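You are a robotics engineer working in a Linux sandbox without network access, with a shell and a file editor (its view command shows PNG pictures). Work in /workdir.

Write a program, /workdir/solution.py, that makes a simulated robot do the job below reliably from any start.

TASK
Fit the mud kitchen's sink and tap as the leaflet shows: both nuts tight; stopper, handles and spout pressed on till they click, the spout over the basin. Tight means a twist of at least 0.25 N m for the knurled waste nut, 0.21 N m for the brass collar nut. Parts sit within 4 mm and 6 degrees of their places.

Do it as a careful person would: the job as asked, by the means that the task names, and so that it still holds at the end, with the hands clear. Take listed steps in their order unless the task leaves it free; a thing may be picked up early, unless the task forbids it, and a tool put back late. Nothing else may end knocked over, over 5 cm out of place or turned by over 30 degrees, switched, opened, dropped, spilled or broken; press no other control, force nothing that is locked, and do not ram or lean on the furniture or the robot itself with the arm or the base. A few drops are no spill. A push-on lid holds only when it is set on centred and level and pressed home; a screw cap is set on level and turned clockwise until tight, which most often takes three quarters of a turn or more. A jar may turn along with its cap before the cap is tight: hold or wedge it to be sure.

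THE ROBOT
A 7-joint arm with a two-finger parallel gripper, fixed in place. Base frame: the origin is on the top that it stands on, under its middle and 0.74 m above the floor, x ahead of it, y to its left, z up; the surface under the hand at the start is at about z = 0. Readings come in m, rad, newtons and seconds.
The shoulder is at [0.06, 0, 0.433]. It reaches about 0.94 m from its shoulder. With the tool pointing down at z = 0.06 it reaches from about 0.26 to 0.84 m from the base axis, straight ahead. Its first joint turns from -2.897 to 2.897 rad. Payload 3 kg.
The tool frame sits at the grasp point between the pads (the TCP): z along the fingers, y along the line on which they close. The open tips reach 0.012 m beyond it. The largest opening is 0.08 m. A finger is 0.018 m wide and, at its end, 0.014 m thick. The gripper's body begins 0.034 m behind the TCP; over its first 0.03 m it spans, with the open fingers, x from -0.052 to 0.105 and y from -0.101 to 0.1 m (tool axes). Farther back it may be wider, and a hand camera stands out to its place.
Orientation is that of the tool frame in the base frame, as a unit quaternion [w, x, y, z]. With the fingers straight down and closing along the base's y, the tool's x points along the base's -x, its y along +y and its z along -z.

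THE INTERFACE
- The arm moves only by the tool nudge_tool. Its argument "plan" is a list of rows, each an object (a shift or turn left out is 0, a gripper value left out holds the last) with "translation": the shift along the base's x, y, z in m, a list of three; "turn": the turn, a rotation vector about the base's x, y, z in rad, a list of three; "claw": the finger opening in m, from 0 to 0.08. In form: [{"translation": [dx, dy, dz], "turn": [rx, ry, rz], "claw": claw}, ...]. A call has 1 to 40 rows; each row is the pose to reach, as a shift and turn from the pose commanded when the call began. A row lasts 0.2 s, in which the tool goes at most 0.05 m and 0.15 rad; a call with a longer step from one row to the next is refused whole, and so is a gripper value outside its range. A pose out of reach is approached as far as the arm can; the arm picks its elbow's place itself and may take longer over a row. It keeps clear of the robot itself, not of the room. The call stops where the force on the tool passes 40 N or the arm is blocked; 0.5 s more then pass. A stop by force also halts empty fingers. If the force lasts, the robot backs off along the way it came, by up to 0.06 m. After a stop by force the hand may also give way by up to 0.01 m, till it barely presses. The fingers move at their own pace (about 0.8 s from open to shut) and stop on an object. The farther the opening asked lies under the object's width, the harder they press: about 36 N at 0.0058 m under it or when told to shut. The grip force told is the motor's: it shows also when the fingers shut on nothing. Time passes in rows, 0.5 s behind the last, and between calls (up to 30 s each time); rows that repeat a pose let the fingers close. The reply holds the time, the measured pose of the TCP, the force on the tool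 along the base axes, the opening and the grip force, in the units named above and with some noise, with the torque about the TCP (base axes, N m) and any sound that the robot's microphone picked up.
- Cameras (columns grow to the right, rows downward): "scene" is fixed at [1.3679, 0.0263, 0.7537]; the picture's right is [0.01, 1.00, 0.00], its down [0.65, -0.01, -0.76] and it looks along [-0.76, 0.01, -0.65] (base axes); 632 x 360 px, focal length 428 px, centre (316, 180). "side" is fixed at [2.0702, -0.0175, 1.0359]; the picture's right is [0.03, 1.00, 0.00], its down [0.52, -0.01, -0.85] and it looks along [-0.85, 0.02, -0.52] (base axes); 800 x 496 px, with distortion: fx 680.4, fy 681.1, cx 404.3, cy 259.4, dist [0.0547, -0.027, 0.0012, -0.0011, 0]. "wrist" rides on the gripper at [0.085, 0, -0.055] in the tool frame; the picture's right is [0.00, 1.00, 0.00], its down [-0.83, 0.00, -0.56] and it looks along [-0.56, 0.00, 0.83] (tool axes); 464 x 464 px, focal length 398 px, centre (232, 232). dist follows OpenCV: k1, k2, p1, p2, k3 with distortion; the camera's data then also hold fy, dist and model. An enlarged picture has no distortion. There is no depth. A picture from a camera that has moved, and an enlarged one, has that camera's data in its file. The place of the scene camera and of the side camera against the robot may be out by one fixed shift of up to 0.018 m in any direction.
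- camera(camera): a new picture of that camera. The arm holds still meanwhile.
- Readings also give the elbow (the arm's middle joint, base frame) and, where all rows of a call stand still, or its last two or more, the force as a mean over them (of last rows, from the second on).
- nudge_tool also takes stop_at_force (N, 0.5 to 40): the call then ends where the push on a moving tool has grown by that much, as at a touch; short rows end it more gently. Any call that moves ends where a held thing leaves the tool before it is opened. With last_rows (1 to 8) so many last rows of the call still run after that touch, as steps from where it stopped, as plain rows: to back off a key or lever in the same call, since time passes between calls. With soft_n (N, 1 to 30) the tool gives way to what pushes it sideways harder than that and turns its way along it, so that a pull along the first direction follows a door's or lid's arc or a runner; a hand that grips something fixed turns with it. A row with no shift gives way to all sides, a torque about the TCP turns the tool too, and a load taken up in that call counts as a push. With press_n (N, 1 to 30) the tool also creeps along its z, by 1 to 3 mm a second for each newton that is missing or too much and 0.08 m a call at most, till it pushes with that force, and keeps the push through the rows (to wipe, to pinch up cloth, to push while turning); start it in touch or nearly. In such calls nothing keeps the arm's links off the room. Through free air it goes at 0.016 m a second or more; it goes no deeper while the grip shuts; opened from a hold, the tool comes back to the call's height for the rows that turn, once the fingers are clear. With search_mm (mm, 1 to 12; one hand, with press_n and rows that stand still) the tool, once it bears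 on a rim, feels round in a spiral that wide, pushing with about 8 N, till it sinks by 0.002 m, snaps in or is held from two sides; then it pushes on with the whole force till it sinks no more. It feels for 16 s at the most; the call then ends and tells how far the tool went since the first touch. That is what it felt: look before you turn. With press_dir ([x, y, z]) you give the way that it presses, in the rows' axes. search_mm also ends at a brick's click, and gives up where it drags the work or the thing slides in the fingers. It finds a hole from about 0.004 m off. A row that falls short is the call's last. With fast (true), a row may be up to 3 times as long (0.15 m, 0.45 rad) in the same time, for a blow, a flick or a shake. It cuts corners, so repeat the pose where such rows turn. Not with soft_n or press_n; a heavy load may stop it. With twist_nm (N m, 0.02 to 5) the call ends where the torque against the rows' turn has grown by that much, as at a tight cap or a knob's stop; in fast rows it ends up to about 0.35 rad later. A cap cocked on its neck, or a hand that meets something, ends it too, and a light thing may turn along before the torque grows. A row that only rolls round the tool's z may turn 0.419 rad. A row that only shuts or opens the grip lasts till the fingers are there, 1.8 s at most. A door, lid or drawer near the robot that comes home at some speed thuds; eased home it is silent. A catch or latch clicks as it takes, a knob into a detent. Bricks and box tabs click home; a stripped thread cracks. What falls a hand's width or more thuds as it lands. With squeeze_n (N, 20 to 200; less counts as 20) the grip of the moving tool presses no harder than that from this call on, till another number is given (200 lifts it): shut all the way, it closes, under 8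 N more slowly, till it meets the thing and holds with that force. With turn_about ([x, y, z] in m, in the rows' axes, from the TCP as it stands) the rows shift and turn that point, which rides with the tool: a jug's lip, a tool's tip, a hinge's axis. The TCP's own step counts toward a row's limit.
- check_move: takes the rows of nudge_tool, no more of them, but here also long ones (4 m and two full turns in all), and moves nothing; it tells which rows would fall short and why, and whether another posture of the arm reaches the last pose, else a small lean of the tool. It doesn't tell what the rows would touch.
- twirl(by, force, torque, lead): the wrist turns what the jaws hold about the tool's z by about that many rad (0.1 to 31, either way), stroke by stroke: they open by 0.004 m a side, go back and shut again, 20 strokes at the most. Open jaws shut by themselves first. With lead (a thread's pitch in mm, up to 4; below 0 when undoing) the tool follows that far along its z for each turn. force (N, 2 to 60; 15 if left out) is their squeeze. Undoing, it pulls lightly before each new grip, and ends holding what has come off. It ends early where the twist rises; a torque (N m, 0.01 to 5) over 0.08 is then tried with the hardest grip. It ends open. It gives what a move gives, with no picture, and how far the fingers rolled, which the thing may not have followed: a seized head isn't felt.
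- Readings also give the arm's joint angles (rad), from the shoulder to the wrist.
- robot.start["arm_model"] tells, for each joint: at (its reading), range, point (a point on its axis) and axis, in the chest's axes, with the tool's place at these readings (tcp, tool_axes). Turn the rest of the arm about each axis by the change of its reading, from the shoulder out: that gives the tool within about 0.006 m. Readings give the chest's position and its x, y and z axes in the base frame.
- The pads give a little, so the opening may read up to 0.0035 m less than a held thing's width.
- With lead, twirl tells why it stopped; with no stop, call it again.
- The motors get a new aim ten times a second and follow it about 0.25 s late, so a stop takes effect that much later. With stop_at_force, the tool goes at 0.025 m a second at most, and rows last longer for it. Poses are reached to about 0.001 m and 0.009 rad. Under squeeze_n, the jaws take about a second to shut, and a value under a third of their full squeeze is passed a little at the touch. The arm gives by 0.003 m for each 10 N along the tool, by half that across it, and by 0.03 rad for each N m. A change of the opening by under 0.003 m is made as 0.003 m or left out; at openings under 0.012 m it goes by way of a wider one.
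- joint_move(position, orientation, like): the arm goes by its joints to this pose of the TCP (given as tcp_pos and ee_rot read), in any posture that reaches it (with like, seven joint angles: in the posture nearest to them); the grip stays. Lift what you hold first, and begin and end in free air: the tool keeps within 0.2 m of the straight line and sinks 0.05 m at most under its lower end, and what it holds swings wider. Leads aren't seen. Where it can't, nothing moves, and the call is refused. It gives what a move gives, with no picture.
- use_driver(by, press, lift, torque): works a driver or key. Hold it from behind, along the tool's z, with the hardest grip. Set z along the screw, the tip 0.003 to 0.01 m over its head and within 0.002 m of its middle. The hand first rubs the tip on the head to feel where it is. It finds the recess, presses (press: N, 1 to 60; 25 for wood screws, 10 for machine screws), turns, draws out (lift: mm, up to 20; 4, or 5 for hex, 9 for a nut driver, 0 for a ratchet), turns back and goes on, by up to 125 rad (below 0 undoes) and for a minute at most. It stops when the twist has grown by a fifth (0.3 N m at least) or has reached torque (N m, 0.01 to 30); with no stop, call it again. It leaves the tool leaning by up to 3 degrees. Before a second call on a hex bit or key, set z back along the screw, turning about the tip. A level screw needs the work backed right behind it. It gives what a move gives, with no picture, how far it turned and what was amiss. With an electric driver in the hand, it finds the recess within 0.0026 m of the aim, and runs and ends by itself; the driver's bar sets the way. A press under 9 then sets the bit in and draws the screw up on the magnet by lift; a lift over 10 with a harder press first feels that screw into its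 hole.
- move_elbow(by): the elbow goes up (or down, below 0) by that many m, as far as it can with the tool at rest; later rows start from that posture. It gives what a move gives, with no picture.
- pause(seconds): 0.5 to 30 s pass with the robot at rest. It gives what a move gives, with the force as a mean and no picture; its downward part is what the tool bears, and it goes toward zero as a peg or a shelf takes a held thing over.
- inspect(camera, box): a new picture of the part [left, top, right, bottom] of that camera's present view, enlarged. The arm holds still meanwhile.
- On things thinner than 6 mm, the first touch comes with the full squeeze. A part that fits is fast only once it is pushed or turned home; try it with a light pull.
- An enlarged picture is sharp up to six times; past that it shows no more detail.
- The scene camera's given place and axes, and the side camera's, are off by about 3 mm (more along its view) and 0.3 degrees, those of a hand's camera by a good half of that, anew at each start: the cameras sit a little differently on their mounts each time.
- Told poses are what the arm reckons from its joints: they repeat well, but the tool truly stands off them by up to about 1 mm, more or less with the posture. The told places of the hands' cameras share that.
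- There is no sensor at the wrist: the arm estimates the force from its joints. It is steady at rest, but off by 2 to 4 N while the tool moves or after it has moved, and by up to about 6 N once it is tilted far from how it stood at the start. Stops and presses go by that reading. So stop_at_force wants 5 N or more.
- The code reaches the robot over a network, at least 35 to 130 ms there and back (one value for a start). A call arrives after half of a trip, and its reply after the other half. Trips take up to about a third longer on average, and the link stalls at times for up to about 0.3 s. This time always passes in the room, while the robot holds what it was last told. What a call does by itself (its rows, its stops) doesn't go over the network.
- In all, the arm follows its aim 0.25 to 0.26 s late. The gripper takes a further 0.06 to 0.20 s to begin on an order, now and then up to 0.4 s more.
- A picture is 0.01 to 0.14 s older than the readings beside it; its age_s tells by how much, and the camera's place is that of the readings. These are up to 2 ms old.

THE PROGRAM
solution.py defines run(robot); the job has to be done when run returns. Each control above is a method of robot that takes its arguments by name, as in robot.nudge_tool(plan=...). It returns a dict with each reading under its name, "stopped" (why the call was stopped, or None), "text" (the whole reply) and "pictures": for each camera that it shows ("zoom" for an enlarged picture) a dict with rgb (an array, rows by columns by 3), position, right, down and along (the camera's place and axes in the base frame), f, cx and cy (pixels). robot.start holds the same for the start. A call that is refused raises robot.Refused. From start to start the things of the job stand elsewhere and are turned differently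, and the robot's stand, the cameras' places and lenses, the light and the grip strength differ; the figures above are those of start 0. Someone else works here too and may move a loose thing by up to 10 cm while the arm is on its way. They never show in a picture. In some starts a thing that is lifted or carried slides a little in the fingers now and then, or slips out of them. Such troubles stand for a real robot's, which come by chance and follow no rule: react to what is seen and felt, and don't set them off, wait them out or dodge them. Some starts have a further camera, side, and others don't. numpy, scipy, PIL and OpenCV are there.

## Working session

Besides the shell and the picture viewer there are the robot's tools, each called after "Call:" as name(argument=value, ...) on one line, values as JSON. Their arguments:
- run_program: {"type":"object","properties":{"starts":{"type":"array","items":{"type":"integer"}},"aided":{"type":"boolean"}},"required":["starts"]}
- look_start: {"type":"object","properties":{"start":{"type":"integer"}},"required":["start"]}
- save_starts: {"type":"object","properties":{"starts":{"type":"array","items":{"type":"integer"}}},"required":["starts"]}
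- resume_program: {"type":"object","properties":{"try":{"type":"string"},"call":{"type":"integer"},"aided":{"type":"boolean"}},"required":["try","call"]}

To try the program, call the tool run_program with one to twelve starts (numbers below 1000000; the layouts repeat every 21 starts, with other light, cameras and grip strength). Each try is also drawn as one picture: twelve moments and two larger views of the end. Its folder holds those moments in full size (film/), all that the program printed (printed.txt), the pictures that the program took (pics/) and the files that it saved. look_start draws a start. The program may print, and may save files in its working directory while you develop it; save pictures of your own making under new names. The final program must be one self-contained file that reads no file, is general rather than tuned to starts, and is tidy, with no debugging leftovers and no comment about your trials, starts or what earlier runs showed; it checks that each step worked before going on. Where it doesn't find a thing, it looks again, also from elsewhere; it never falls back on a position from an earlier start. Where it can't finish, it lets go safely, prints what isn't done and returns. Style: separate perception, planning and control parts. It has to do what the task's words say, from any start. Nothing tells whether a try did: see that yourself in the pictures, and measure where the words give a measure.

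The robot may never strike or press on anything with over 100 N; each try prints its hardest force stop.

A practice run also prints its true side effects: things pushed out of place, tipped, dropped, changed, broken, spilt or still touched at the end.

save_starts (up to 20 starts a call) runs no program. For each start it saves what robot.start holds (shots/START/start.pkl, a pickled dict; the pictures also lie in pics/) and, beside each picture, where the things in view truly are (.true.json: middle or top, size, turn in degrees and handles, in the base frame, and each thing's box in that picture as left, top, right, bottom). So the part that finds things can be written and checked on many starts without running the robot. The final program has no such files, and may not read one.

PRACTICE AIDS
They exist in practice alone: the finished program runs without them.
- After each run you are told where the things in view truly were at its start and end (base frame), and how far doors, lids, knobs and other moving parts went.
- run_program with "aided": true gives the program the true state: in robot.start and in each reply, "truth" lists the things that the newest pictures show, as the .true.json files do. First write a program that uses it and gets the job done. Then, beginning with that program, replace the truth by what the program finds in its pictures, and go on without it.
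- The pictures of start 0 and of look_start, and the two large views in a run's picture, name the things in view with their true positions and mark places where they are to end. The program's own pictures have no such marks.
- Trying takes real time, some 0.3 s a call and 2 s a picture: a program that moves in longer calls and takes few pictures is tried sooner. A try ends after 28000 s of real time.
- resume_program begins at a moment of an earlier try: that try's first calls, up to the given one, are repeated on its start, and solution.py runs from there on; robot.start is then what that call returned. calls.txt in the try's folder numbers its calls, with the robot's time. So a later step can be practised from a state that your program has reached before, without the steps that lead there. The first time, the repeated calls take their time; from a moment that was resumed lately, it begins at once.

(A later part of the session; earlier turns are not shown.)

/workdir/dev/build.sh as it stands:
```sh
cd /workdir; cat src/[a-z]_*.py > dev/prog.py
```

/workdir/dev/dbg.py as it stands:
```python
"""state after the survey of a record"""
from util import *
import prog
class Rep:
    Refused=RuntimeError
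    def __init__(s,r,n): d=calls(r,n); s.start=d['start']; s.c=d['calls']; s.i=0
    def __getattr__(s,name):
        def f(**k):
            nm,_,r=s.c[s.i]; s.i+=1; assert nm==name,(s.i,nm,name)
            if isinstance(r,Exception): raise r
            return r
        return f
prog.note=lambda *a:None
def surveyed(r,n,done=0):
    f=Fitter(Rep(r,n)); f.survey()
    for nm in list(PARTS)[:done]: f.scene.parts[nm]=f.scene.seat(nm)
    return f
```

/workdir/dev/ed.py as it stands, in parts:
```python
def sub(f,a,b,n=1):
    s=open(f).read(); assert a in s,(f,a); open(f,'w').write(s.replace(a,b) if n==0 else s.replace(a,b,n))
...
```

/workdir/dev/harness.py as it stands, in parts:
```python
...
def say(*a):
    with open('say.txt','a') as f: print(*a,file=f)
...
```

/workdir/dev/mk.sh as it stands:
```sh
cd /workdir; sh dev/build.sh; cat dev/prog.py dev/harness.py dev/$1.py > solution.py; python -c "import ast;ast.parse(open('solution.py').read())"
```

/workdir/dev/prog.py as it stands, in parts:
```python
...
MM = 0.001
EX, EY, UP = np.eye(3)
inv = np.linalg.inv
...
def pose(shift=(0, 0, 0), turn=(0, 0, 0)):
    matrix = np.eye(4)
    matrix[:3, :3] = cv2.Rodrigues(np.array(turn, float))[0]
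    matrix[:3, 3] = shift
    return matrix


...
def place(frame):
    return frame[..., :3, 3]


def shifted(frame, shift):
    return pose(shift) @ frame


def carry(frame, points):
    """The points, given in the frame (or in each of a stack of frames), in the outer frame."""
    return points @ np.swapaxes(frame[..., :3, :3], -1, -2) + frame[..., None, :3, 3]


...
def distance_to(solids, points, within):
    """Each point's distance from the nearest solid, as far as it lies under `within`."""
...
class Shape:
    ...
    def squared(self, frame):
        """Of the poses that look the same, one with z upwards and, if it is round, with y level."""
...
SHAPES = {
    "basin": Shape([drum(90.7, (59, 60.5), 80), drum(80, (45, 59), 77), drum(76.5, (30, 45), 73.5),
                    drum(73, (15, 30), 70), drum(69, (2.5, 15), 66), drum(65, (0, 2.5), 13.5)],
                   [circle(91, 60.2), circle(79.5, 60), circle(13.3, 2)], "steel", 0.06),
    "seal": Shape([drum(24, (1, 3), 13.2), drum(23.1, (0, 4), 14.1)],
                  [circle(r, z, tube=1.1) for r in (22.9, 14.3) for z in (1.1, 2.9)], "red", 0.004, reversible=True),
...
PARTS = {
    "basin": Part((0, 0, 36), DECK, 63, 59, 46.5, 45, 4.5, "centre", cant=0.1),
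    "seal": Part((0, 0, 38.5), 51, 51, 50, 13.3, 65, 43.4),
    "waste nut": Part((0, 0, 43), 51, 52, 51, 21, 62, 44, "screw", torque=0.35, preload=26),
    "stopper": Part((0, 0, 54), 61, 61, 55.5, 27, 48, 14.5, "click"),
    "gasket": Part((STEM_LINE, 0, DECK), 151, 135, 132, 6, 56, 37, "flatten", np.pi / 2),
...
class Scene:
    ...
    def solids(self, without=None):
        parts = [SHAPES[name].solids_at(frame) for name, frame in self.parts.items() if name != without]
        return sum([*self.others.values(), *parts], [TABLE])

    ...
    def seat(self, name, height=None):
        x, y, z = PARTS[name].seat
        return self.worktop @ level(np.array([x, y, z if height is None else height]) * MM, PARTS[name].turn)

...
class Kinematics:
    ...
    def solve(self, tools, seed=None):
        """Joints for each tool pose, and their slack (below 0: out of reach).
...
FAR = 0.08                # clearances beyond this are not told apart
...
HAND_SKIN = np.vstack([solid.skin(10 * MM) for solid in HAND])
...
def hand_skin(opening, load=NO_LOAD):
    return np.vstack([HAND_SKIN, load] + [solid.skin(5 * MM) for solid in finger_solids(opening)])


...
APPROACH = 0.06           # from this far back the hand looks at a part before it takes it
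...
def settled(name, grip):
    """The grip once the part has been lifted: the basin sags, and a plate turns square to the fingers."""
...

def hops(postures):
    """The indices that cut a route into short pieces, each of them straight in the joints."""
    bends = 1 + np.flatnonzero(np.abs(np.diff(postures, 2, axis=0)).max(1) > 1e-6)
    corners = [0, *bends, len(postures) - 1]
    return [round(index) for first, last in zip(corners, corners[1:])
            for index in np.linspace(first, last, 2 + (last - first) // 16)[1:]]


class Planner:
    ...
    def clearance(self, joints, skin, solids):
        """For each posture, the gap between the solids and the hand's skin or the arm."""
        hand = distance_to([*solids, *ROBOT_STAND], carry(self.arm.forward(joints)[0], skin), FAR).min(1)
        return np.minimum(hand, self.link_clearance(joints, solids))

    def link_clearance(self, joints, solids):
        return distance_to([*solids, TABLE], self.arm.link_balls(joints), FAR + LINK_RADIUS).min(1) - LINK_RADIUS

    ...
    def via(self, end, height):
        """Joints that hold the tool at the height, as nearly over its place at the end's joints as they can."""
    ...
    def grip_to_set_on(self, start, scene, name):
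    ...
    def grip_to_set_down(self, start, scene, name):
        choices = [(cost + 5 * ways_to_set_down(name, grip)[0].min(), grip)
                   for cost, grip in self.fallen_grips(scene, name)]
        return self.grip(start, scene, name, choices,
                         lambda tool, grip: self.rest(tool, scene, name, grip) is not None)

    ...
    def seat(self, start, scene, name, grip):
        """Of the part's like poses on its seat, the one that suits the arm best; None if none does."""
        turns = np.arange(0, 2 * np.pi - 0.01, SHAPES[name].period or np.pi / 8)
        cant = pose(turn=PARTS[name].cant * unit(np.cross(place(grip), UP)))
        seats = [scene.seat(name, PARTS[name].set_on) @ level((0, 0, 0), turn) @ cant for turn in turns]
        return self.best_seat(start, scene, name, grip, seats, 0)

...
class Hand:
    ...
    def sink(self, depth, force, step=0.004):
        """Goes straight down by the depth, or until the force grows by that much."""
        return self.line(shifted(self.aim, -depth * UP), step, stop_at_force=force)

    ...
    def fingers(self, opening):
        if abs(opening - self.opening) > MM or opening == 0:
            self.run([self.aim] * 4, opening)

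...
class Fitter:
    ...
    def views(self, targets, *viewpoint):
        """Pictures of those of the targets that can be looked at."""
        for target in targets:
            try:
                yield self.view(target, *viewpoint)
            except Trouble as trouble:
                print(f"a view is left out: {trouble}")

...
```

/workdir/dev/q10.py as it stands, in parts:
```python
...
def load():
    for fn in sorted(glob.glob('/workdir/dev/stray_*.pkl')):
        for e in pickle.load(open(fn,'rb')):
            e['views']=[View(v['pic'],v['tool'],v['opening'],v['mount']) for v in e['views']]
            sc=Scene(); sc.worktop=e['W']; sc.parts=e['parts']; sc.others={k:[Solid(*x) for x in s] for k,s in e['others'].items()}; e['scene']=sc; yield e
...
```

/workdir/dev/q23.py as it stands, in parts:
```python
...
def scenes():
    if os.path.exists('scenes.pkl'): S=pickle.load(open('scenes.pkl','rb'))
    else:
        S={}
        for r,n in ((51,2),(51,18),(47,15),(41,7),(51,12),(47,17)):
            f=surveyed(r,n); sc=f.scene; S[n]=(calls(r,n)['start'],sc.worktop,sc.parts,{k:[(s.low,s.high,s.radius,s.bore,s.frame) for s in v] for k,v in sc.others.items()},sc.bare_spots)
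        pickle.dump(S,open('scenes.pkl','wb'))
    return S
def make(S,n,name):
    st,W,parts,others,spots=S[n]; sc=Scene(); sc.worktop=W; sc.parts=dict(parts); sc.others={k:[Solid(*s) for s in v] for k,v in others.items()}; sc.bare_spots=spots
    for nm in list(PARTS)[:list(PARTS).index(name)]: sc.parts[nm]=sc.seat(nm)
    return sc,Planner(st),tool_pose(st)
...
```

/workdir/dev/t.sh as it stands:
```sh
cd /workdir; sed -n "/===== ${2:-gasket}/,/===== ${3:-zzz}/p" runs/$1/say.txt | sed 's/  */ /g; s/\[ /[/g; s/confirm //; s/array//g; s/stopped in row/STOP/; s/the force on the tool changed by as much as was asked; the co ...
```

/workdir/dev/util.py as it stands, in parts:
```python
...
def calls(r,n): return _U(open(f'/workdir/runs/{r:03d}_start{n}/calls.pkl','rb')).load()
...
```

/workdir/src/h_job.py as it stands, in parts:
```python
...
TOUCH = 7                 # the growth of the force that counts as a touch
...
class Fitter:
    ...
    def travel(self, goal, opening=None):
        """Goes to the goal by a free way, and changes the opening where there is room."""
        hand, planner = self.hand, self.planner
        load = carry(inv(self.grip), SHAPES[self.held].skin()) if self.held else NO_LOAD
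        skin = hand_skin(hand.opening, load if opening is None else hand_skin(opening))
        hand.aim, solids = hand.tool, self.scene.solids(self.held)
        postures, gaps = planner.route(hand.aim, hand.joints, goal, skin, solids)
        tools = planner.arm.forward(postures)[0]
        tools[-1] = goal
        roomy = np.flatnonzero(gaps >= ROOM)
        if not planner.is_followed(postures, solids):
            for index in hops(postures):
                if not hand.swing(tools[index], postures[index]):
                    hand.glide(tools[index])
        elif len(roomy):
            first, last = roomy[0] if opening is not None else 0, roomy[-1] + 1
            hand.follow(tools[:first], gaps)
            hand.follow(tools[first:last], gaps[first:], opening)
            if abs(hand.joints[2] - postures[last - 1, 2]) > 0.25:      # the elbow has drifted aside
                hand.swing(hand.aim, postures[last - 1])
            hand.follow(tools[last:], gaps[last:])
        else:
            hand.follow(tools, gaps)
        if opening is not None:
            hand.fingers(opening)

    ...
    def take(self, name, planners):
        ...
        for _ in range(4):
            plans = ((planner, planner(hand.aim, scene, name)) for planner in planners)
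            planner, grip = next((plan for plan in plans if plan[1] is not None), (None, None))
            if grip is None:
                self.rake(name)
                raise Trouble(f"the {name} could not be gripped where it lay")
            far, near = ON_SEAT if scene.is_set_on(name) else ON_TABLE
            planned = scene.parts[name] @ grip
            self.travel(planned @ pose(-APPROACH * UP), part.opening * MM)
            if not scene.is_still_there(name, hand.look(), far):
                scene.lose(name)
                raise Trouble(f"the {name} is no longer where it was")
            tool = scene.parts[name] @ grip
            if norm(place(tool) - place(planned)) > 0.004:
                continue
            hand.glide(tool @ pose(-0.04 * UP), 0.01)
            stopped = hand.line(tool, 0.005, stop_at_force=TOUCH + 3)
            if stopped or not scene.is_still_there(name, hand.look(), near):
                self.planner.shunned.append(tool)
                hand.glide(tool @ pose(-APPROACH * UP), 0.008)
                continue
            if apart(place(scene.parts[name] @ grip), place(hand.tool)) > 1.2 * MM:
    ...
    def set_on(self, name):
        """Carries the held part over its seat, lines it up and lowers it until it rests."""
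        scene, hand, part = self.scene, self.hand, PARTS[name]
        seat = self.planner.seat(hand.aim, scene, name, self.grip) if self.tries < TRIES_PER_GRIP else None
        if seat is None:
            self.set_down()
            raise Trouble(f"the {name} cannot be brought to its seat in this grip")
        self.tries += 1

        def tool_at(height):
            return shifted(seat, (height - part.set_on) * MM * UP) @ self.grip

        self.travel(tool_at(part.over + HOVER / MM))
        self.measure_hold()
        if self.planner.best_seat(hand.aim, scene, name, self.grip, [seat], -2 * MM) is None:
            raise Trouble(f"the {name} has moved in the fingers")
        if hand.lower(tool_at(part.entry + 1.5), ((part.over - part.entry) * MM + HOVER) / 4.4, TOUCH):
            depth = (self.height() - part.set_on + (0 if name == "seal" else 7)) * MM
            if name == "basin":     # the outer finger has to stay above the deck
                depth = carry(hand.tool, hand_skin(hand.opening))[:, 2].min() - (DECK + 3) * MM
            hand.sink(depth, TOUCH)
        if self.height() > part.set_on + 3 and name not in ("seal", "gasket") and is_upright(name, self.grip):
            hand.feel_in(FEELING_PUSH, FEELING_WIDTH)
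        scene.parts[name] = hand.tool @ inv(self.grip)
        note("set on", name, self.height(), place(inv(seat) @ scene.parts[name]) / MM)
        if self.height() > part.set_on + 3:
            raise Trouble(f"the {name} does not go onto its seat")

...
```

```bash
cd /workdir; cat > dev/ev.sh <<'EOF'
cd /workdir; for d in runs/$1_start*; do echo "---- $d"; grep -E '^#|^EV|stray|set down|Error|real time|press_dir|limit' $d/say.txt | sed 's/  */ /g; s/\[ /[/g; s/q3.*q5 [-0-9.]*//; s/; trying again//; s/; the commanded.*//' | grep -v -e 'is fitted' -e '# dropped' -e 'not in the fingers' | cut -c1-150; done
EOF
sh dev/ev.sh 053
```

```text
---- runs/053_start5
EV fitted basin
EV drop seal [-6. -193. 69.]
* 97 stray seal 0.90 mid [687. -82.1 2.6] tilt 179 true [687.0, -81.0, 2.0] tilt 0
* 110 set down seal 0.0902 0.6049 [0.807 -0.123 0.001 1. ]
* 127 stray seal 0.91 mid [812.8 -119.8 2.6] tilt 2 true [813.0, -119.0, 2.0] tilt 0
EV fitted seal
# the waste nut is no longer where it was
* 183 stray waste nut 0.83 mid [632.2 -417.7 9. ] tilt 1 true [632.0, -418.0, 9.0] tilt 0
EV drop waste nut [-27. -189. 61.]
* 219 stray waste nut 0.81 mid [667.2 -92.1 9.4] tilt 3 true [667.0, -92.0, 9.0] tilt 0
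EV fitted waste nut
EV drop stopper [-32. -189. 49.]
* 298 stray stopper 0.71 mid [662.6 -109.3 13.6] tilt 1 true [663.0, -110.0, 15.0] tilt 0
EV fitted stopper
EV drop gasket [-29. 184. 76.]
* 378 stray gasket 0.67 mid [413.2 168.1 2.7] tilt 178 true [413.0, 168.0, 4.0] tilt 1
 382 nudge 24 {'press_n': 8, 'press_dir': [-0.0, -0.0, -1.0]} t927 [447.4 227.7 19.7] F [-3.1, -2.7, 4.5] w 0.0031 
# the gasket could not be gripped where it lay
* 398 stray gasket 0.78 mid [447.2 224.8 2.2] tilt 179 true [448.0, 225.0, 3.0] tilt 0
 402 nudge 24 {'press_n': 8, 'press_dir': [-0.0, -0.0, -1.0]} t1004 [447.5 294.2 19.9] F [-1.3, -5.5, 8.6] w 0.0037 
# the gasket could not be gripped where it lay
* 417 stray gasket 0.86 mid [447.7 289.3 1.9] tilt 179 true [448.0, 289.0, 3.0] tilt 0
EV fitted gasket
# the bridge is no longer where it was
* 527 stray bridge 0.85 mid [323.3 277.2 10.2] tilt 178 true [324.0, 277.0, 10.0] tilt 0
EV drop bridge [-12. 183. 60.]
* 561 stray bridge 0.89 mid [409.2 181.2 10.3] tilt 179 true [409.0, 181.0, 10.0] tilt 0
# the bridge could not be gripped where it lay
* 575 stray bridge 0.84 mid [409.1 181.2 10.3] tilt 179 true [409.0, 181.0, 10.0] tilt 0
# the bridge could not be gripped where it lay
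* 589 stray bridge 0.85 mid [409.1 181.2 10.5] tilt 178 true [409.0, 181.0, 10.0] tilt 0
# the bridge could not be gripped where it lay
* 604 stray bridge 0.84 mid [409. 181.5 10.3] tilt 180 true [409.0, 181.0, 10.0] tilt 0
# the bridge could not be gripped where it lay
* 618 stray bridge 0.89 mid [409.1 181.3 10.5] tilt 179 true [409.0, 181.0, 10.0] tilt 0
# the bridge could not be gripped where it lay
* 632 stray bridge 0.82 mid [409.4 181.2 11.6] tilt 176 true [409.0, 181.0, 10.0] tilt 0
# the bridge could not be gripped where it lay
* 646 stray bridge 0.84 mid [409.1 181.1 10.1] tilt 179 true [409.0, 181.0, 10.0] tilt 0
# the bridge could not be gripped where it lay
* 660 stray bridge 0.84 mid [409. 181.4 10.4] tilt 180 true [409.0, 181.0, 10.0] tilt 0
# the bridge could not be gripped where it lay
EV FAILED bridge the bridge could not be fitted
real time 1849
---- runs/053_start9
EV fitted basin
EV drop seal [18. -195. 67.]
* 95 stray seal 0.94 mid [451.6 -542.2 2.3] tilt 179 true [452.0, -542.0, 2.0] tilt 0
* 110 set down seal 0.0479 0.5016 [0.454 -0.647 0. 1. ]
* 127 stray seal 0.92 mid [453.1 -536.5 2.8] tilt 179 true [453.0, -537.0, 2.0] tilt 0
* 141 set down seal 0.046 0.504 [0.454 -0.647 -0. 1. ]
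* 156 stray seal 0.92 mid [454.1 -646.9 2. ] tilt 179 true [454.0, -647.0, 2.0] tilt 0
EV fitted seal
EV drop waste nut [4. -191. 61.]
* 217 stray waste nut 0.83 mid [447.3 -545.9 9. ] tilt 1 true [447.0, -546.0, 9.0] tilt 0
 240 nudge 3 {'stop_at_force': 7} t542 [433.5 -349.9 72.4] F [0.7, -3.3, 1.8] w 0.0441  stopped in row 3: the force on the tool passed its limit at 48
EV fitted waste nut
EV drop stopper [23. -188. 49.]
* 297 stray stopper 0.77 mid [456.8 -537.4 13.4] tilt 0 true [457.0, -538.0, 15.0] tilt 0
EV fitted stopper
EV drop gasket [10. 191. 74.]
* 379 stray gasket 0.89 mid [440.3 -157.7 17.1] tilt 170 true [440.0, -158.0, 18.0] tilt 11
# no way is free
# no way is free
# no way is free
# no way is free
# no way is free
# no way is free
# no way is free
# no way is free
# no way is free
EV FAILED gasket the gasket could not be fitted
EV drop bridge [-72. 184. 60.]
* 423 stray bridge 0.84 mid [362.9 -165.2 15.6] tilt 177 true [363.0, -166.0, 15.0] tilt 0
# the bridge could not be gripped where it lay
* 438 stray bridge 0.89 mid [362.4 -165.3 15.2] tilt 178 true [363.0, -166.0, 15.0] tilt 0
# the bridge could not be gripped where it lay
* 452 stray bridge 0.89 mid [362.8 -165.6 15.1] tilt 177 true [363.0, -166.0, 15.0] tilt 0
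# the bridge could not be gripped where it lay
* 467 stray bridge 0.85 mid [362.5 -165.5 15.9] tilt 177 true [363.0, -166.0, 15.0] tilt 0
# the bridge could not be gripped where it lay
* 483 stray bridge 0.85 mid [362.5 -165.3 16. ] tilt 177 true [363.0, -166.0, 15.0] tilt 0
# the bridge could not be gripped where it lay
* 499 stray bridge 0.84 mid [362.6 -165. 15.6] tilt 178 true [363.0, -166.0, 15.0] tilt 0
# the bridge could not be gripped where it lay
* 515 stray bridge 0.86 mid [363.1 -164.9 15.9] tilt 178 true [363.0, -166.0, 15.0] tilt 0
# the bridge could not be gripped where it lay
* 530 stray bridge 0.87 mid [362.6 -165.1 15.2] tilt 179 true [363.0, -166.0, 15.0] tilt 0
# the bridge could not be gripped where it lay
* 544 stray bridge 0.84 mid [362. -165.5 15.2] tilt 179 true [363.0, -166.0, 15.0] tilt 0
# the bridge could not be gripped where it lay
EV FAILED bridge the bridge could not be fitted
real time 1953
```

```bash
cd /workdir; sh dev/t.sh 053_start9 'waste nut' stopper | sed -n '32,64p'; sh dev/t.sh 053_start9 gasket bridge | sed -n '34,48p'
```

```text
 224 9 {'saf': 10} t518 [447.2 -545.3 23.4] F [0.1, 0.1, 0.4] w 0.0618 
 227 4 t521 [447.1 -545.1 23.5] F [-0.1, 0.0, 1.0] w 0.0444 
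 228 5 t522 [447.7 -545.2 63.4] F [0.1, 0.2, -1.1] w 0.0444 
* 230 waste nut sup 0.88 col 0.91 [448.2 -545.5 39.7] d [0.1 -0.2 0. ] r [-0.006 -0.008 -0. ]
 231 36 t533 [441.2 -361. 146.6] F [0.4, -1.0, 1.1] w 0.0444 
 232 joint 0 t534 [441. -360.3 146.2] F [-0.1, -1.6, 0.0] w 0.0444 
 233 4 t536 [433.7 -349.9 89.5] F [0.1, -1.3, 1.0] w 0.0444 
* 235 waste nut sup 0.90 col 0.93 [433.6 -349.8 66.2] d [0.1 -0.3 0.2] r [-0.001 0. -0. ]
 236 1 {'saf': 7} t538 [433.6 -349.8 86.3] F [-0.3, -1.5, 1.6] w 0.0444 
 237 1 {'saf': 7} t539 [434. -350.6 83.3] F [0.1, -1.8, -0.2] w 0.0444 
 238 1 {'saf': 7} t540 [433.7 -350.7 80.1] F [1.6, -1.4, 0.2] w 0.0444 
 239 1 {'saf': 7} t541 [433.8 -350.7 77.5] F [1.5, -2.2, 0.2] w 0.0444 
 240 3 {'saf': 7} t542 [433.5 -349.9 72.4] F [0.7, -3.3, 1.8] w 0.0441  STOP 3: the force on the tool passed its limit at 48 N 
* 240 set on waste nut 48.5034 [-0.308 -0.413 -2.497]
 241 4 t544 [433.2 -349.8 71.3] F [0.8, -0.8, 0.6] w 0.0618 
 242 11 {'saf': 15} t546 [451.2 -342.4 117.1] F [-0.1, -2.2, 0.2] w 0.0618 
 243 1 t548 [451.1 -342.4 137.7] F [0.5, -2.5, -0.3] w 0.0618 
 244 18 t552 [434.1 -350. 138.9] F [-0.3, 0.0, 1.0] w 0.0618 
 245 1 t553 [434. -350.1 130.3] F [-0.8, -0.6, 0.5] w 0.0618 
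* 247 waste nut sup 0.90 col 0.99 [433.6 -349.2 47.6] d [-0.1 -0.2 -0.9] r [-0.003 0.002 0. ]
 248 3 t556 [434.2 -350.2 109.2] F [-1.1, -0.5, 1.7] w 0.0618 
 249 9 {'saf': 10} t558 [433.9 -349.9 68.9] F [-1.0, -0.4, 0.8] w 0.0618 
* 251 waste nut sup 0.83 col 0.99 [433.5 -349.2 47.4] d [0.1 -0.1 -0.3] r [0.002 -0.001 -0. ]
 252 4 t561 [434. -349.8 69.2] F [-1.3, -0.6, 0.3] w 0.0452 
 253 1 t562 [434. -349.8 69.2] F [-1.3, -0.7, 0.3] w 0.0452 
 254 8 {'press_n': 26} t564 [435.1 -350. 65.4] F [-6.7, 6.1, 24.8] w 0.0452 
 255 8 {'press_n': 10} t567 [435.1 -350. 65.4] F [-2.7, 2.5, 12.8] w 0.0452 
 256 twirl 0 {'by': 25, 'force': 15, 'torque': 0.35, 'lead': 1.5} t635 [434.3 -349.8 62.9] F [0.1, -0.1, 0.7] w 0.0684  fingers rolled: 18.5
 257 twirl 0 {'by': 25, 'force': 15, 'torque': 0.35, 'lead': 1.5} t658 [434.8 -350.1 62.8] F [-0.1, -0.5, -1.0] w 0.0693  fingers rolled: 0.
* 257 screwed waste nut 40.9565 the twist at the wrist rose to the torque asked for
 258 11 {'saf': 15} t661 [435. -350.1 113. ] F [-0.7, -0.9, -1.3] w 0.0693 
 259 2 t662 [425.2 -344.6 136.9] F [-0.7, -1.2, -1.3] w 0.0693 
 260 2 t663 [409.5 -337.9 165.3] F [0.8, 0.3, -2.5] w 0.08 
# no way is free; trying again
 382 8 {'saf': 28} t1010 [432. -143.8 358. ] F [0.4, -1.5, -0.5] w 0.08 
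# no way is free; trying again
 383 8 {'saf': 28} t1042 [432.2 -143.5 398.5] F [0.8, -2.7, -1.1] w 0.08 
# no way is free; trying again
 384 8 {'saf': 28} t1075 [432.9 -143.9 438.3] F [0.1, -2.2, -0.7] w 0.08 
# no way is free; trying again
 385 8 {'saf': 28} t1107 [432.5 -143.9 478.1] F [0.0, -1.9, -1.3] w 0.08 
# no way is free; trying again
 386 8 {'saf': 28} t1138 [432. -143.8 518.5] F [0.8, -0.7, -0.2] w 0.08 
# no way is free; trying again
 387 9 {'saf': 28} t1171 [432.3 -143.5 558.5] F [-0.3, -2.1, -1.6] w 0.08 
# no way is free; trying again
EV FAILED gasket the gasket could not be fitted
 388 9 {'saf': 28} t1202 [432.8 -144. 598.5] F [-0.3, -2.2, -0.1] w 0.08 
```

```bash
cd /workdir/dev; cat > q29.py <<'EOF'
from dbg import *
import time
f=surveyed(53,9,4); sc=f.scene; pl=f.planner; name='gasket'
N=pickle.load(open('/workdir/runs/053_start9/notes.pkl','rb')); Vs={v.n:v for v in views(53,9,f.hand.mount)}
fr=SHAPES[name].squared([e for e in N if e[0]==379][0][2]); sc.parts[name]=fr; start=Vs[379].tool
q=np.array(calls(53,9)['calls'][377][2]['joint angles'])
t=time.time(); g=pl.grip_to_set_on(start,sc,name); print('on',g is not None,time.time()-t)
if g is None: g=pl.grip_to_set_down(start,sc,name); print('down',g is not None,time.time()-t)
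tool=fr@g; goal=tool@pose(-APPROACH*UP); print(place(g)*1e3,place(inv(sc.worktop)@tool)*1e3,(inv(sc.worktop)@tool)[:3,:3])
skin=hand_skin(0.08,hand_skin(0.056)); solids=sc.solids()
J,sl=pl.arm.solve([goal]); print(J,sl,pl.clearance(J,skin,solids),pl.clearance(J,hand_skin(0.056),solids))
for h in (0.15,0.2,0.25,0.3):
    v=pl.via(J[0],h); js=np.linspace(v,J[0],12); print(h,(pl.clearance(js,skin,solids)*1e3).round(), (pl.link_clearance(js,solids)*1e3).min().round())
EOF
python q29.py
```

```text
on False 25.665237188339233
down False 27.287948846817017Traceback (most recent call last):
  File "/workdir/dev/q29.py", line 9, in <module>
    tool=fr@g; goal=tool@pose(-APPROACH*UP); print(place(g)*1e3,place(inv(sc.worktop)@tool)*1e3,(inv(sc.worktop)@tool)[:3,:3])
         ~~^~
ValueError: matmul: Input operand 1 does not have enough dimensions (has 0, gufunc core with signature (n?,k),(k,m?)->(n?,m?) requires 1)
```

```bash
cd /workdir/dev; cat > /tmp/e.py <<'EOF'
from ed import *
sub(H,'''        """Goes to the goal by a free way, and changes the opening where there is room."""
        hand, planner = self.hand, self.planner
''','''        """Goes to the goal by a free way. The fingers narrow at once, and widen where there is room."""
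        hand, planner = self.hand, self.planner
        hand.aim, solids = hand.tool, self.scene.solids(self.held)
        if opening is not None and opening < hand.opening:
            hand.fingers(opening)
''')
sub(H,'''        hand.aim, solids = hand.tool, self.scene.solids(self.held)
        postures, gaps''','''        postures, gaps''')
sub(H,'''            self.travel(planned @ pose(-APPROACH * UP), part.opening * MM)
''','''            try:
                self.travel(planned @ pose(-APPROACH * UP), part.opening * MM)
            except Trouble:
                self.planner.shunned.append(planned)
                raise
''')
sub(H,'''            hand.sink(depth, TOUCH)
''','''            hand.sink(min(depth, headroom(hand.tool, scene.solids(name)) + MM), TOUCH)
''')
sub(E,'''def hops(postures):''','''def headroom(tool, solids):
    """How far the hand can go down before its body meets one of the solids."""
    depths = np.arange(0, FAR, 0.5 * MM)
    free = distance_to(solids, carry(tool, HAND_SKIN) - depths[:, None, None] * UP, MM).min(1) > 0
    return depths[np.argmin(np.r_[free[:-1], False])]


def hops(postures):''')
EOF
PYTHONPATH=. python /tmp/e.py; sh build.sh; sed -n '/def travel/,/def view(/p' ../src/h_job.py; cat > q30.py <<'EOF'
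from q23 import *
S=scenes()
for n in S:
    out=[]
    for name in PARTS:
        sc,pl,start=make(S,n,name); g=pl.grip_to_set_on(start,sc,name); g=settled(name,g); seat=pl.seat(start,sc,name,g); t=time.time()
        out.append('%s %.1f'%(name[:6],headroom(shifted(seat,0.01*UP)@g,sc.solids(name))*1e3-10))
    print(n,*out,time.time()-t)
EOF
python q30.py
```

```text
    def travel(self, goal, opening=None):
        """Goes to the goal by a free way. The fingers narrow at once, and widen where there is room."""
        hand, planner = self.hand, self.planner
        hand.aim, solids = hand.tool, self.scene.solids(self.held)
        if opening is not None and opening < hand.opening:
            hand.fingers(opening)
        load = carry(inv(self.grip), SHAPES[self.held].skin()) if self.held else NO_LOAD
        skin = hand_skin(hand.opening, load if opening is None else hand_skin(opening))
        postures, gaps = planner.route(hand.aim, hand.joints, goal, skin, solids)
        tools = planner.arm.forward(postures)[0]
        tools[-1] = goal
        roomy = np.flatnonzero(gaps >= ROOM)
        if not planner.is_followed(postures, solids):
            for index in hops(postures):
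                if not hand.swing(tools[index], postures[index]):
                    hand.glide(tools[index])
        elif len(roomy):
            first, last = roomy[0] if opening is not None else 0, roomy[-1] + 1
            hand.follow(tools[:first], gaps)
            hand.follow(tools[first:last], gaps[first:], opening)
            if abs(hand.joints[2] - postures[last - 1, 2]) > 0.25:      # the elbow has drifted aside
                hand.swing(hand.aim, postures[last - 1])
            hand.follow(tools[last:], gaps[last:])
        else:
            hand.follow(tools, gaps)
        if opening is not None:
            hand.fingers(opening)

    def view(self, target, distance, bearing=None, slant=0.0):
2 basin 5.5 seal 1.0 waste  10.0 stoppe 16.5 gasket 49.0 bridge 34.5 collar 25.5 red ha 54.0 blue h 54.0 spout 69.5 0.25632309913635254
18 basin 5.5 seal 1.0 waste  10.0 stoppe 0.5 gasket 33.5 bridge 34.5 collar 35.0 red ha 54.0 blue h 54.0 spout 69.5 0.2653510570526123
15 basin 31.0 seal 1.0 waste  10.0 stoppe 20.5 gasket 36.5 bridge 5.5 collar 25.5 red ha 54.0 blue h 54.0 spout 69.5 0.2455742359161377
7 basin 14.5 seal 1.0 waste  10.0 stoppe 20.5 gasket 48.5 bridge 5.5 collar 25.5 red ha 54.0 blue h 54.0 spout 69.5 0.27347564697265625
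12 basin 10.0 seal 1.0 waste  6.0 stoppe 20.5 gasket 69.0 bridge 5.5 collar 25.5 red ha 54.0 blue h 54.0 spout 69.5 0.13492655754089355
17 basin 29.0 seal 1.0 waste  10.0 stoppe 20.5 gasket 24.0 bridge 9.5 collar 25.5 red ha 54.0 blue h 54.0 spout 69.5 0.20423436164855957
```

```bash
cd /workdir; sh dev/mk.sh r1; cp -r src /tmp/src_054
```

```text
(no output)
```

Call:
run_program(starts=[17,2,1,3,6,7,8,10,11,14,16,19], aided=true)

```text
start 17: the program ran to its end; ended at 1095 s after 486 calls; force stops 0; side effects: none; picture: runs/054_start17/film.png
truly, at the start (base frame, m): small steel basin middle [0.86, 0.315, 0.031], turned 179.0 degrees; red waste seal middle [0.71, 0.083, 0.018], turned -145.0 degrees; black tap gasket middle [0.303, 0.068, 0.023], turned 167.0 degrees; chrome tap bridge middle [0.211, 0.212, 0.01], turned 153.0 degrees; knurled waste nut middle [0.822, 0.026, 0.009], turned 163.0 degrees; black sink stopper middle [0.803, 0.089, 0.015], turned -173.0 degrees; brass collar nut middle [0.248, 0.408, 0.007], turned 155.0 degrees; red tap handle middle [0.229, 0.317, 0.013], turned 159.0 degrees; blue tap handle middle [0.047, 0.323, 0.013], turned -128.0 degrees; swan neck spout middle [0.234, 0.034, 0.069], turned 78.0 degrees; leaflet middle [0.59, -0.145, 0.133], turned 178.0 degrees
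truly, at the end (base frame, m): small steel basin middle [0.501, 0.283, 0.067], turned -73.0 degrees; red waste seal middle [0.5, 0.284, 0.041], turned -166.0 degrees; black tap gasket middle [0.501, 0.148, 0.097], turned 180.0 degrees; chrome tap bridge middle [0.5, 0.148, 0.109], turned 180.0 degrees; knurled waste nut middle [0.5, 0.284, 0.052], turned 164.0 degrees; black sink stopper middle [0.5, 0.284, 0.069], turned -102.0 degrees; brass collar nut middle [0.5, 0.148, 0.126], turned 155.0 degrees; red tap handle middle [0.558, 0.148, 0.135], turned 90.0 degrees; blue tap handle middle [0.442, 0.148, 0.135], turned 89.0 degrees; swan neck spout middle [0.5, 0.189, 0.193], turned 180.0 degrees; leaflet middle [0.59, -0.146, 0.133], turned 178.0 degrees; ribbed seal rest middle [0.71, 0.082, 0.008], turned -145.0 degrees; tap parts board middle [0.278, 0.052, 0.015], turned 168.0 degrees

start 2: the program ran to its end; ended at 934 s after 430 calls; force stops 1, the hardest at 40 N; side effects: none; picture: runs/054_start2/film.png
truly, at the start (base frame, m): small steel basin middle [0.455, -0.698, 0.031], turned 82.0 degrees; red waste seal middle [0.259, -0.626, 0.018], turned 97.0 degrees; black tap gasket middle [0.31, -0.025, 0.023], turned 89.0 degrees; chrome tap bridge middle [0.389, -0.038, 0.01], turned 89.0 degrees; knurled waste nut middle [0.21, -0.712, 0.009], turned 93.0 degrees; black sink stopper middle [0.266, -0.779, 0.015], turned 58.0 degrees; brass collar nut middle [0.469, -0.094, 0.007], turned 79.0 degrees; red tap handle middle [0.453, -0.027, 0.013], turned 75.0 degrees; blue tap handle middle [0.527, 0.027, 0.013], turned 116.0 degrees; swan neck spout middle [0.263, 0.036, 0.069], turned -1.0 degrees
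truly, at the end (base frame, m): small steel basin middle [0.433, -0.349, 0.067], turned 171.0 degrees; red waste seal middle [0.434, -0.35, 0.041], turned 99.0 degrees; black tap gasket middle [0.298, -0.35, 0.097], turned 90.0 degrees; chrome tap bridge middle [0.298, -0.35, 0.109], turned 90.0 degrees; knurled waste nut middle [0.434, -0.35, 0.052], turned 144.0 degrees; black sink stopper middle [0.434, -0.35, 0.069], turned 103.0 degrees; brass collar nut middle [0.298, -0.35, 0.126], turned 36.0 degrees; red tap handle middle [0.298, -0.408, 0.135], turned 0.0 degrees; blue tap handle middle [0.298, -0.292, 0.135], turned 90.0 degrees; swan neck spout middle [0.339, -0.35, 0.193], turned 90.0 degrees; leaflet middle [0.077, -0.448, 0.133], turned 99.0 degrees

start 1: the program ran to its end; ended at 936 s after 435 calls; force stops 0; side effects: none; picture: runs/054_start1/film.png
truly, at the start (base frame, m): small steel basin middle [0.472, -0.658, 0.031], turned 96.0 degrees; red waste seal middle [0.276, -0.578, 0.018], turned 87.0 degrees; black tap gasket middle [0.291, -0.041, 0.023], turned 70.0 degrees; chrome tap bridge middle [0.432, -0.095, 0.01], turned 93.0 degrees; knurled waste nut middle [0.304, -0.688, 0.009], turned 89.0 degrees; black sink stopper middle [0.179, -0.765, 0.015], turned 66.0 degrees; brass collar nut middle [0.564, -0.124, 0.007], turned 97.0 degrees; red tap handle middle [0.507, -0.076, 0.013], turned 86.0 degrees; blue tap handle middle [0.469, 0.054, 0.013], turned 124.0 degrees; swan neck spout middle [0.266, 0.031, 0.069], turned -20.0 degrees; leaflet middle [0.081, -0.482, 0.133], turned 100.0 degrees; ribbed seal rest middle [0.276, -0.578, 0.008], turned 87.0 degrees; tap parts board middle [0.278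, -0.015, 0.015], turned 70.0 degrees
truly, at the end (base frame, m): small steel basin middle [0.434, -0.35, 0.067], turned 48.0 degrees; red waste seal middle [0.434, -0.35, 0.041], turned 112.0 degrees; black tap gasket middle [0.298, -0.351, 0.097], turned 90.0 degrees; chrome tap bridge middle [0.297, -0.351, 0.109], turned 90.0 degrees; knurled waste nut middle [0.434, -0.35, 0.052], turned 151.0 degrees; black sink stopper middle [0.434, -0.35, 0.069], turned 111.0 degrees; brass collar nut middle [0.298, -0.35, 0.126], turned 58.0 degrees; red tap handle middle [0.298, -0.408, 0.135], turned 0.0 degrees; blue tap handle middle [0.298, -0.292, 0.135], turned 0.0 degrees; swan neck spout middle [0.339, -0.35, 0.193], turned 90.0 degrees; leaflet middle [0.081, -0.482, 0.133], turned 100.0 degrees; ribbed seal rest middle [0.276, -0.578, 0.008], turned 87.0 degrees

start 3: the program ran to its end; ended at 1184 s after 534 calls; force stops 1, the hardest at 45 N; side effects: none; picture: runs/054_start3/film.png
truly, at the start (base frame, m): small steel basin middle [0.859, -0.238, 0.031], turned 123.0 degrees; red waste seal middle [0.679, -0.317, 0.018], turned 125.0 degrees; black tap gasket middle [0.302, 0.146, 0.023], turned 140.0 degrees; chrome tap bridge middle [0.407, 0.187, 0.01], turned 141.0 degrees; knurled waste nut middle [0.608, -0.372, 0.009], turned 102.0 degrees; black sink stopper middle [0.795, -0.41, 0.015], turned 138.0 degrees; brass collar nut middle [0.53, 0.168, 0.007], turned 125.0 degrees; red tap handle middle [0.461, 0.255, 0.013], turned 99.0 degrees; blue tap handle middle [0.399, 0.343, 0.013], turned 159.0 degrees; swan neck spout middle [0.225, 0.146, 0.069], turned 50.0 degrees; tap parts board middle [0.273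, 0.143, 0.015], turned 140.0 degrees
truly, at the end (base frame, m): small steel basin middle [0.626, -0.011, 0.067], turned 91.0 degrees; red waste seal middle [0.625, -0.011, 0.041], turned 164.0 degrees; black tap gasket middle [0.528, -0.107, 0.097], turned 135.0 degrees; chrome tap bridge middle [0.529, -0.108, 0.109], turned 135.0 degrees; knurled waste nut middle [0.625, -0.011, 0.052], turned 111.0 degrees; black sink stopper middle [0.625, -0.011, 0.069], turned 83.0 degrees; brass collar nut middle [0.529, -0.107, 0.126], turned 82.0 degrees; red tap handle middle [0.57, -0.148, 0.135], turned 45.0 degrees; blue tap handle middle [0.488, -0.066, 0.135], turned 135.0 degrees; swan neck spout middle [0.558, -0.078, 0.193], turned 135.0 degrees; leaflet middle [0.33, -0.246, 0.133], turned 150.0 degrees

start 6: the program ran to its end; ended at 896 s after 424 calls; force stops 0; side effects: none; picture: runs/054_start6/film.png
truly, at the start (base frame, m): small steel basin middle [0.474, -0.654, 0.031], turned 86.0 degrees; red waste seal middle [0.289, -0.59, 0.018], turned 98.0 degrees; black tap gasket middle [0.292, -0.055, 0.023], turned 82.0 degrees; chrome tap bridge middle [0.396, 0.01, 0.01], turned 95.0 degrees; knurled waste nut middle [0.259, -0.696, 0.009], turned 88.0 degrees; black sink stopper middle [0.333, -0.673, 0.015], turned 124.0 degrees; brass collar nut middle [0.517, -0.129, 0.007], turned 101.0 degrees; red tap handle middle [0.483, -0.052, 0.013], turned 47.0 degrees; blue tap handle middle [0.524, 0.028, 0.013], turned 120.0 degrees; swan neck spout middle [0.252, 0.01, 0.069], turned -8.0 degrees; leaflet middle [0.065, -0.417, 0.133], turned 100.0 degrees; ribbed seal rest middle [0.289, -0.59, 0.008], turned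 98.0 degrees
truly, at the end (base frame, m): small steel basin middle [0.434, -0.35, 0.067], turned 130.0 degrees; red waste seal middle [0.434, -0.35, 0.041], turned 88.0 degrees; black tap gasket middle [0.298, -0.351, 0.097], turned 90.0 degrees; chrome tap bridge middle [0.297, -0.35, 0.109], turned 90.0 degrees; knurled waste nut middle [0.434, -0.35, 0.052], turned -175.0 degrees; black sink stopper middle [0.434, -0.35, 0.069], turned 101.0 degrees; brass collar nut middle [0.298, -0.35, 0.126], turned 111.0 degrees; red tap handle middle [0.298, -0.408, 0.135], turned 0.0 degrees; blue tap handle middle [0.298, -0.292, 0.135], turned 91.0 degrees; swan neck spout middle [0.339, -0.351, 0.193], turned 89.0 degrees; leaflet middle [0.065, -0.417, 0.133], turned 100.0 degrees

start 7: the program ran to its end; ended at 1012 s after 480 calls; force stops 4, the hardest at 52 N; side effects: none; picture: runs/054_start7/film.png
truly, at the start (base frame, m): small steel basin middle [0.793, -0.162, 0.031], turned 151.0 degrees; red waste seal middle [0.646, -0.245, 0.018], turned 130.0 degrees; black tap gasket middle [0.271, 0.175, 0.023], turned 134.0 degrees; chrome tap bridge middle [0.32, 0.258, 0.01], turned 119.0 degrees; knurled waste nut middle [0.621, -0.359, 0.009], turned 146.0 degrees; black sink stopper middle [0.672, -0.403, 0.015], turned 102.0 degrees; brass collar nut middle [0.422, 0.297, 0.007], turned 152.0 degrees; red tap handle middle [0.371, 0.336, 0.013], turned 115.0 degrees; blue tap handle middle [0.268, 0.398, 0.013], turned 157.0 degrees; swan neck spout middle [0.195, 0.183, 0.069], turned 44.0 degrees; tap parts board middle [0.242, 0.175, 0.015], turned 134.0 degrees
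truly, at the end (base frame, m): small steel basin middle [0.554, 0.058, 0.067], turned -136.0 degrees; red waste seal middle [0.554, 0.06, 0.041], turned 166.0 degrees; black tap gasket middle [0.459, -0.037, 0.097], turned 135.0 degrees; chrome tap bridge middle [0.459, -0.037, 0.109], turned 134.0 degrees; knurled waste nut middle [0.554, 0.06, 0.052], turned -162.0 degrees; black sink stopper middle [0.554, 0.06, 0.069], turned 169.0 degrees; brass collar nut middle [0.458, -0.037, 0.126], turned 116.0 degrees; red tap handle middle [0.499, -0.078, 0.135], turned 45.0 degrees; blue tap handle middle [0.417, 0.004, 0.135], turned 45.0 degrees; swan neck spout middle [0.487, -0.007, 0.193], turned 136.0 degrees; leaflet middle [0.33, -0.236, 0.133], turned 120.0 degrees

start 8: the program ran to its end; ended at 1086 s after 520 calls; force stops 1, the hardest at 44 N; side effects: none; picture: runs/054_start8/film.png
truly, at the start (base frame, m): small steel basin middle [0.763, 0.454, 0.031], turned 166.0 degrees; red waste seal middle [0.692, 0.283, 0.018], turned 179.0 degrees; black tap gasket middle [0.097, 0.321, 0.023], turned -179.0 degrees; chrome tap bridge middle [0.081, 0.4, 0.01], turned 178.0 degrees; knurled waste nut middle [0.787, 0.27, 0.009], turned 174.0 degrees; black sink stopper middle [0.777, 0.169, 0.015], turned -147.0 degrees; brass collar nut middle [0.21, 0.395, 0.007], turned -179.0 degrees; red tap handle middle [0.159, 0.487, 0.013], turned 152.0 degrees; blue tap handle middle [0.007, 0.498, 0.013], turned -146.0 degrees; swan neck spout middle [0.039, 0.271, 0.069], turned 91.0 degrees; leaflet middle [0.451, 0.082, 0.133], turned -167.0 degrees; ribbed seal rest middle [0.692, 0.283, 0.008], turned 179.0 degrees
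truly, at the end (base frame, m): small steel basin middle [0.449, 0.434, 0.067], turned -133.0 degrees; red waste seal middle [0.45, 0.434, 0.041], turned -154.0 degrees; black tap gasket middle [0.451, 0.298, 0.097], turned -180.0 degrees; chrome tap bridge middle [0.45, 0.298, 0.109], turned -180.0 degrees; knurled waste nut middle [0.45, 0.434, 0.052], turned -173.0 degrees; black sink stopper middle [0.45, 0.434, 0.069], turned -40.0 degrees; brass collar nut middle [0.45, 0.298, 0.126], turned 128.0 degrees; red tap handle middle [0.508, 0.298, 0.135], turned 89.0 degrees; blue tap handle middle [0.392, 0.298, 0.135], turned 180.0 degrees; swan neck spout middle [0.449, 0.339, 0.193], turned -179.0 degrees; leaflet middle [0.451, 0.082, 0.133], turned -167.0 degrees

start 10: the program ran to its end; ended at 1044 s after 552 calls; force stops 0; side effects: none; picture: runs/054_start10/film.png
truly, at the start (base frame, m): small steel basin middle [0.784, 0.43, 0.031], turned -172.0 degrees; red waste seal middle [0.698, 0.221, 0.018], turned -173.0 degrees; black tap gasket middle [0.23, 0.203, 0.023], turned -141.0 degrees; chrome tap bridge middle [0.145, 0.397, 0.01], turned -164.0 degrees; knurled waste nut middle [0.796, 0.211, 0.009], turned 169.0 degrees; black sink stopper middle [0.784, 0.272, 0.015], turned -180.0 degrees; brass collar nut middle [0.222, 0.553, 0.007], turned -161.0 degrees; red tap handle middle [0.143, 0.522, 0.013], turned 146.0 degrees; blue tap handle middle [0.011, 0.445, 0.013], turned 167.0 degrees; swan neck spout middle [0.215, 0.128, 0.069], turned 129.0 degrees
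truly, at the end (base frame, m): small steel basin middle [0.449, 0.434, 0.067], turned -170.0 degrees; red waste seal middle [0.45, 0.434, 0.041], turned -151.0 degrees; black tap gasket middle [0.45, 0.298, 0.097], turned -180.0 degrees; chrome tap bridge middle [0.45, 0.298, 0.109], turned 180.0 degrees; knurled waste nut middle [0.45, 0.434, 0.052], turned -98.0 degrees; black sink stopper middle [0.45, 0.434, 0.069], turned -90.0 degrees; brass collar nut middle [0.45, 0.298, 0.126], turned 176.0 degrees; red tap handle middle [0.508, 0.298, 0.135], turned 90.0 degrees; blue tap handle middle [0.392, 0.298, 0.135], turned 90.0 degrees; swan neck spout middle [0.503, 0.451, 0.104], turned -165.0 degrees; leaflet middle [0.605, 0.035, 0.133], turned -173.0 degrees; tap parts board middle [0.228, 0.174, 0.015], turned -141.0 degrees; ribbed seal rest middle [0.698, 0.221, 0.008], turned -173.0 degrees

start 11: the program ran to its end; ended at 1880 s after 827 calls; force stops 3, the hardest at 47 N; side effects: none; picture: runs/054_start11/film.png
truly, at the start (base frame, m): small steel basin middle [0.741, 0.462, 0.031], turned 179.0 degrees; red waste seal middle [0.742, 0.318, 0.018], turned -175.0 degrees; black tap gasket middle [0.138, 0.319, 0.023], turned -178.0 degrees; chrome tap bridge middle [0.086, 0.395, 0.01], turned -173.0 degrees; knurled waste nut middle [0.783, 0.197, 0.009], turned -164.0 degrees; black sink stopper middle [0.856, 0.213, 0.015], turned 179.0 degrees; brass collar nut middle [0.194, 0.553, 0.007], turned -161.0 degrees; red tap handle middle [0.117, 0.476, 0.013], turned 164.0 degrees; blue tap handle middle [-0.01, 0.475, 0.013], turned 176.0 degrees; swan neck spout middle [0.081, 0.268, 0.069], turned 92.0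 degrees; tap parts board middle [0.119, 0.298, 0.015], turned -178.0 degrees
truly, at the end (base frame, m): small steel basin middle [0.451, 0.433, 0.067], turned 159.0 degrees; red waste seal middle [0.45, 0.434, 0.041], turned 143.0 degrees; black tap gasket middle [0.451, 0.298, 0.097], turned 180.0 degrees; chrome tap bridge middle [0.45, 0.298, 0.109], turned -180.0 degrees; knurled waste nut middle [0.45, 0.434, 0.052], turned 179.0 degrees; black sink stopper middle [0.45, 0.434, 0.069], turned -137.0 degrees; brass collar nut middle [0.45, 0.298, 0.126], turned -94.0 degrees; red tap handle middle [0.508, 0.298, 0.135], turned 90.0 degrees; blue tap handle middle [0.392, 0.298, 0.135], turned 90.0 degrees; swan neck spout middle [0.086, 0.525, 0.01], turned 89.0 degrees; tap parts board middle [0.107, 0.308, 0.015], turned -177.0 degrees

start 14: the program ran to its end; ended at 978 s after 462 calls; force stops 3, the hardest at 40 N; side effects: none; picture: runs/054_start14/film.png
truly, at the start (base frame, m): small steel basin middle [0.792, 0.426, 0.031], turned 180.0 degrees; red waste seal middle [0.697, 0.281, 0.018], turned 176.0 degrees; black tap gasket middle [0.099, 0.305, 0.023], turned 179.0 degrees; chrome tap bridge middle [0.149, 0.411, 0.01], turned 170.0 degrees; knurled waste nut middle [0.778, 0.197, 0.009], turned 151.0 degrees; black sink stopper middle [0.781, 0.283, 0.015], turned -146.0 degrees; brass collar nut middle [0.232, 0.503, 0.007], turned 172.0 degrees; red tap handle middle [0.158, 0.511, 0.013], turned 151.0 degrees; blue tap handle middle [0.059, 0.489, 0.013], turned -160.0 degrees; swan neck spout middle [0.039, 0.257, 0.069], turned 89.0 degrees; leaflet middle [0.447, 0.048, 0.133], turned -170.0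 degrees
truly, at the end (base frame, m): small steel basin middle [0.452, 0.433, 0.067], turned -88.0 degrees; red waste seal middle [0.45, 0.434, 0.041], turned 156.0 degrees; black tap gasket middle [0.45, 0.298, 0.097], turned -180.0 degrees; chrome tap bridge middle [0.45, 0.298, 0.109], turned 180.0 degrees; knurled waste nut middle [0.45, 0.434, 0.052], turned 133.0 degrees; black sink stopper middle [0.45, 0.434, 0.069], turned -100.0 degrees; brass collar nut middle [0.45, 0.298, 0.125], turned 157.0 degrees; red tap handle middle [0.508, 0.298, 0.135], turned 89.0 degrees; blue tap handle middle [0.392, 0.298, 0.135], turned -180.0 degrees; swan neck spout middle [0.45, 0.339, 0.193], turned -180.0 degrees; leaflet middle [0.447, 0.048, 0.133], turned -170.0 degrees

start 16: the program ran to its end; ended at 988 s after 484 calls; force stops 4, the hardest at 108 N; side effects: none; picture: runs/054_start16/film.png
truly, at the start (base frame, m): small steel basin middle [0.436, -0.708, 0.031], turned 102.0 degrees; red waste seal middle [0.276, -0.613, 0.018], turned 86.0 degrees; black tap gasket middle [0.321, -0.051, 0.023], turned 95.0 degrees; chrome tap bridge middle [0.436, 0.002, 0.01], turned 90.0 degrees; knurled waste nut middle [0.201, -0.628, 0.009], turned 79.0 degrees; black sink stopper middle [0.202, -0.727, 0.015], turned 84.0 degrees; brass collar nut middle [0.521, -0.098, 0.007], turned 125.0 degrees; red tap handle middle [0.535, -0.028, 0.013], turned 68.0 degrees; blue tap handle middle [0.505, 0.102, 0.013], turned 120.0 degrees; swan neck spout middle [0.267, 0.003, 0.069], turned 5.0 degrees
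truly, at the end (base frame, m): small steel basin middle [0.434, -0.351, 0.067], turned -141.0 degrees; red waste seal middle [0.434, -0.35, 0.041], turned 66.0 degrees; black tap gasket middle [0.298, -0.351, 0.097], turned 90.0 degrees; chrome tap bridge middle [0.298, -0.349, 0.109], turned 90.0 degrees; knurled waste nut middle [0.434, -0.35, 0.052], turned 82.0 degrees; black sink stopper middle [0.434, -0.35, 0.069], turned 108.0 degrees; brass collar nut middle [0.298, -0.35, 0.126], turned 103.0 degrees; red tap handle middle [0.298, -0.408, 0.135], turned 90.0 degrees; blue tap handle middle [0.298, -0.292, 0.135], turned 90.0 degrees; swan neck spout middle [0.339, -0.35, 0.193], turned 90.0 degrees; leaflet middle [0.025, -0.44, 0.133], turned 84.0 degrees

start 19: the program ran to its end; ended at 1215 s after 570 calls; force stops 0; side effects: none; picture: runs/054_start19/film.png
truly, at the start (base frame, m): small steel basin middle [0.447, -0.714, 0.031], turned 91.0 degrees; red waste seal middle [0.358, -0.562, 0.018], turned 81.0 degrees; black tap gasket middle [0.309, -0.066, 0.023], turned 100.0 degrees; chrome tap bridge middle [0.407, -0.012, 0.01], turned 79.0 degrees; knurled waste nut middle [0.268, -0.691, 0.009], turned 70.0 degrees; black sink stopper middle [0.204, -0.789, 0.015], turned 93.0 degrees; brass collar nut middle [0.451, -0.145, 0.007], turned 120.0 degrees; red tap handle middle [0.549, -0.129, 0.013], turned 73.0 degrees; blue tap handle middle [0.522, 0.022, 0.013], turned 100.0 degrees; swan neck spout middle [0.25, -0.016, 0.069], turned 10.0 degrees; tap parts board middle [0.285, -0.05, 0.015], turned 100.0 degrees
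truly, at the end (base frame, m): small steel basin middle [0.434, -0.348, 0.067], turned 110.0 degrees; red waste seal middle [0.434, -0.35, 0.041], turned 99.0 degrees; black tap gasket middle [0.298, -0.35, 0.097], turned 91.0 degrees; chrome tap bridge middle [0.298, -0.35, 0.109], turned 90.0 degrees; knurled waste nut middle [0.434, -0.35, 0.052], turned 53.0 degrees; black sink stopper middle [0.434, -0.35, 0.069], turned 139.0 degrees; brass collar nut middle [0.298, -0.35, 0.126], turned 107.0 degrees; red tap handle middle [0.298, -0.408, 0.135], turned 1.0 degrees; blue tap handle middle [0.298, -0.292, 0.135], turned 90.0 degrees; swan neck spout middle [0.339, -0.35, 0.193], turned 90.0 degrees; leaflet middle [0.069, -0.45, 0.133], turned 78.0 degrees
```

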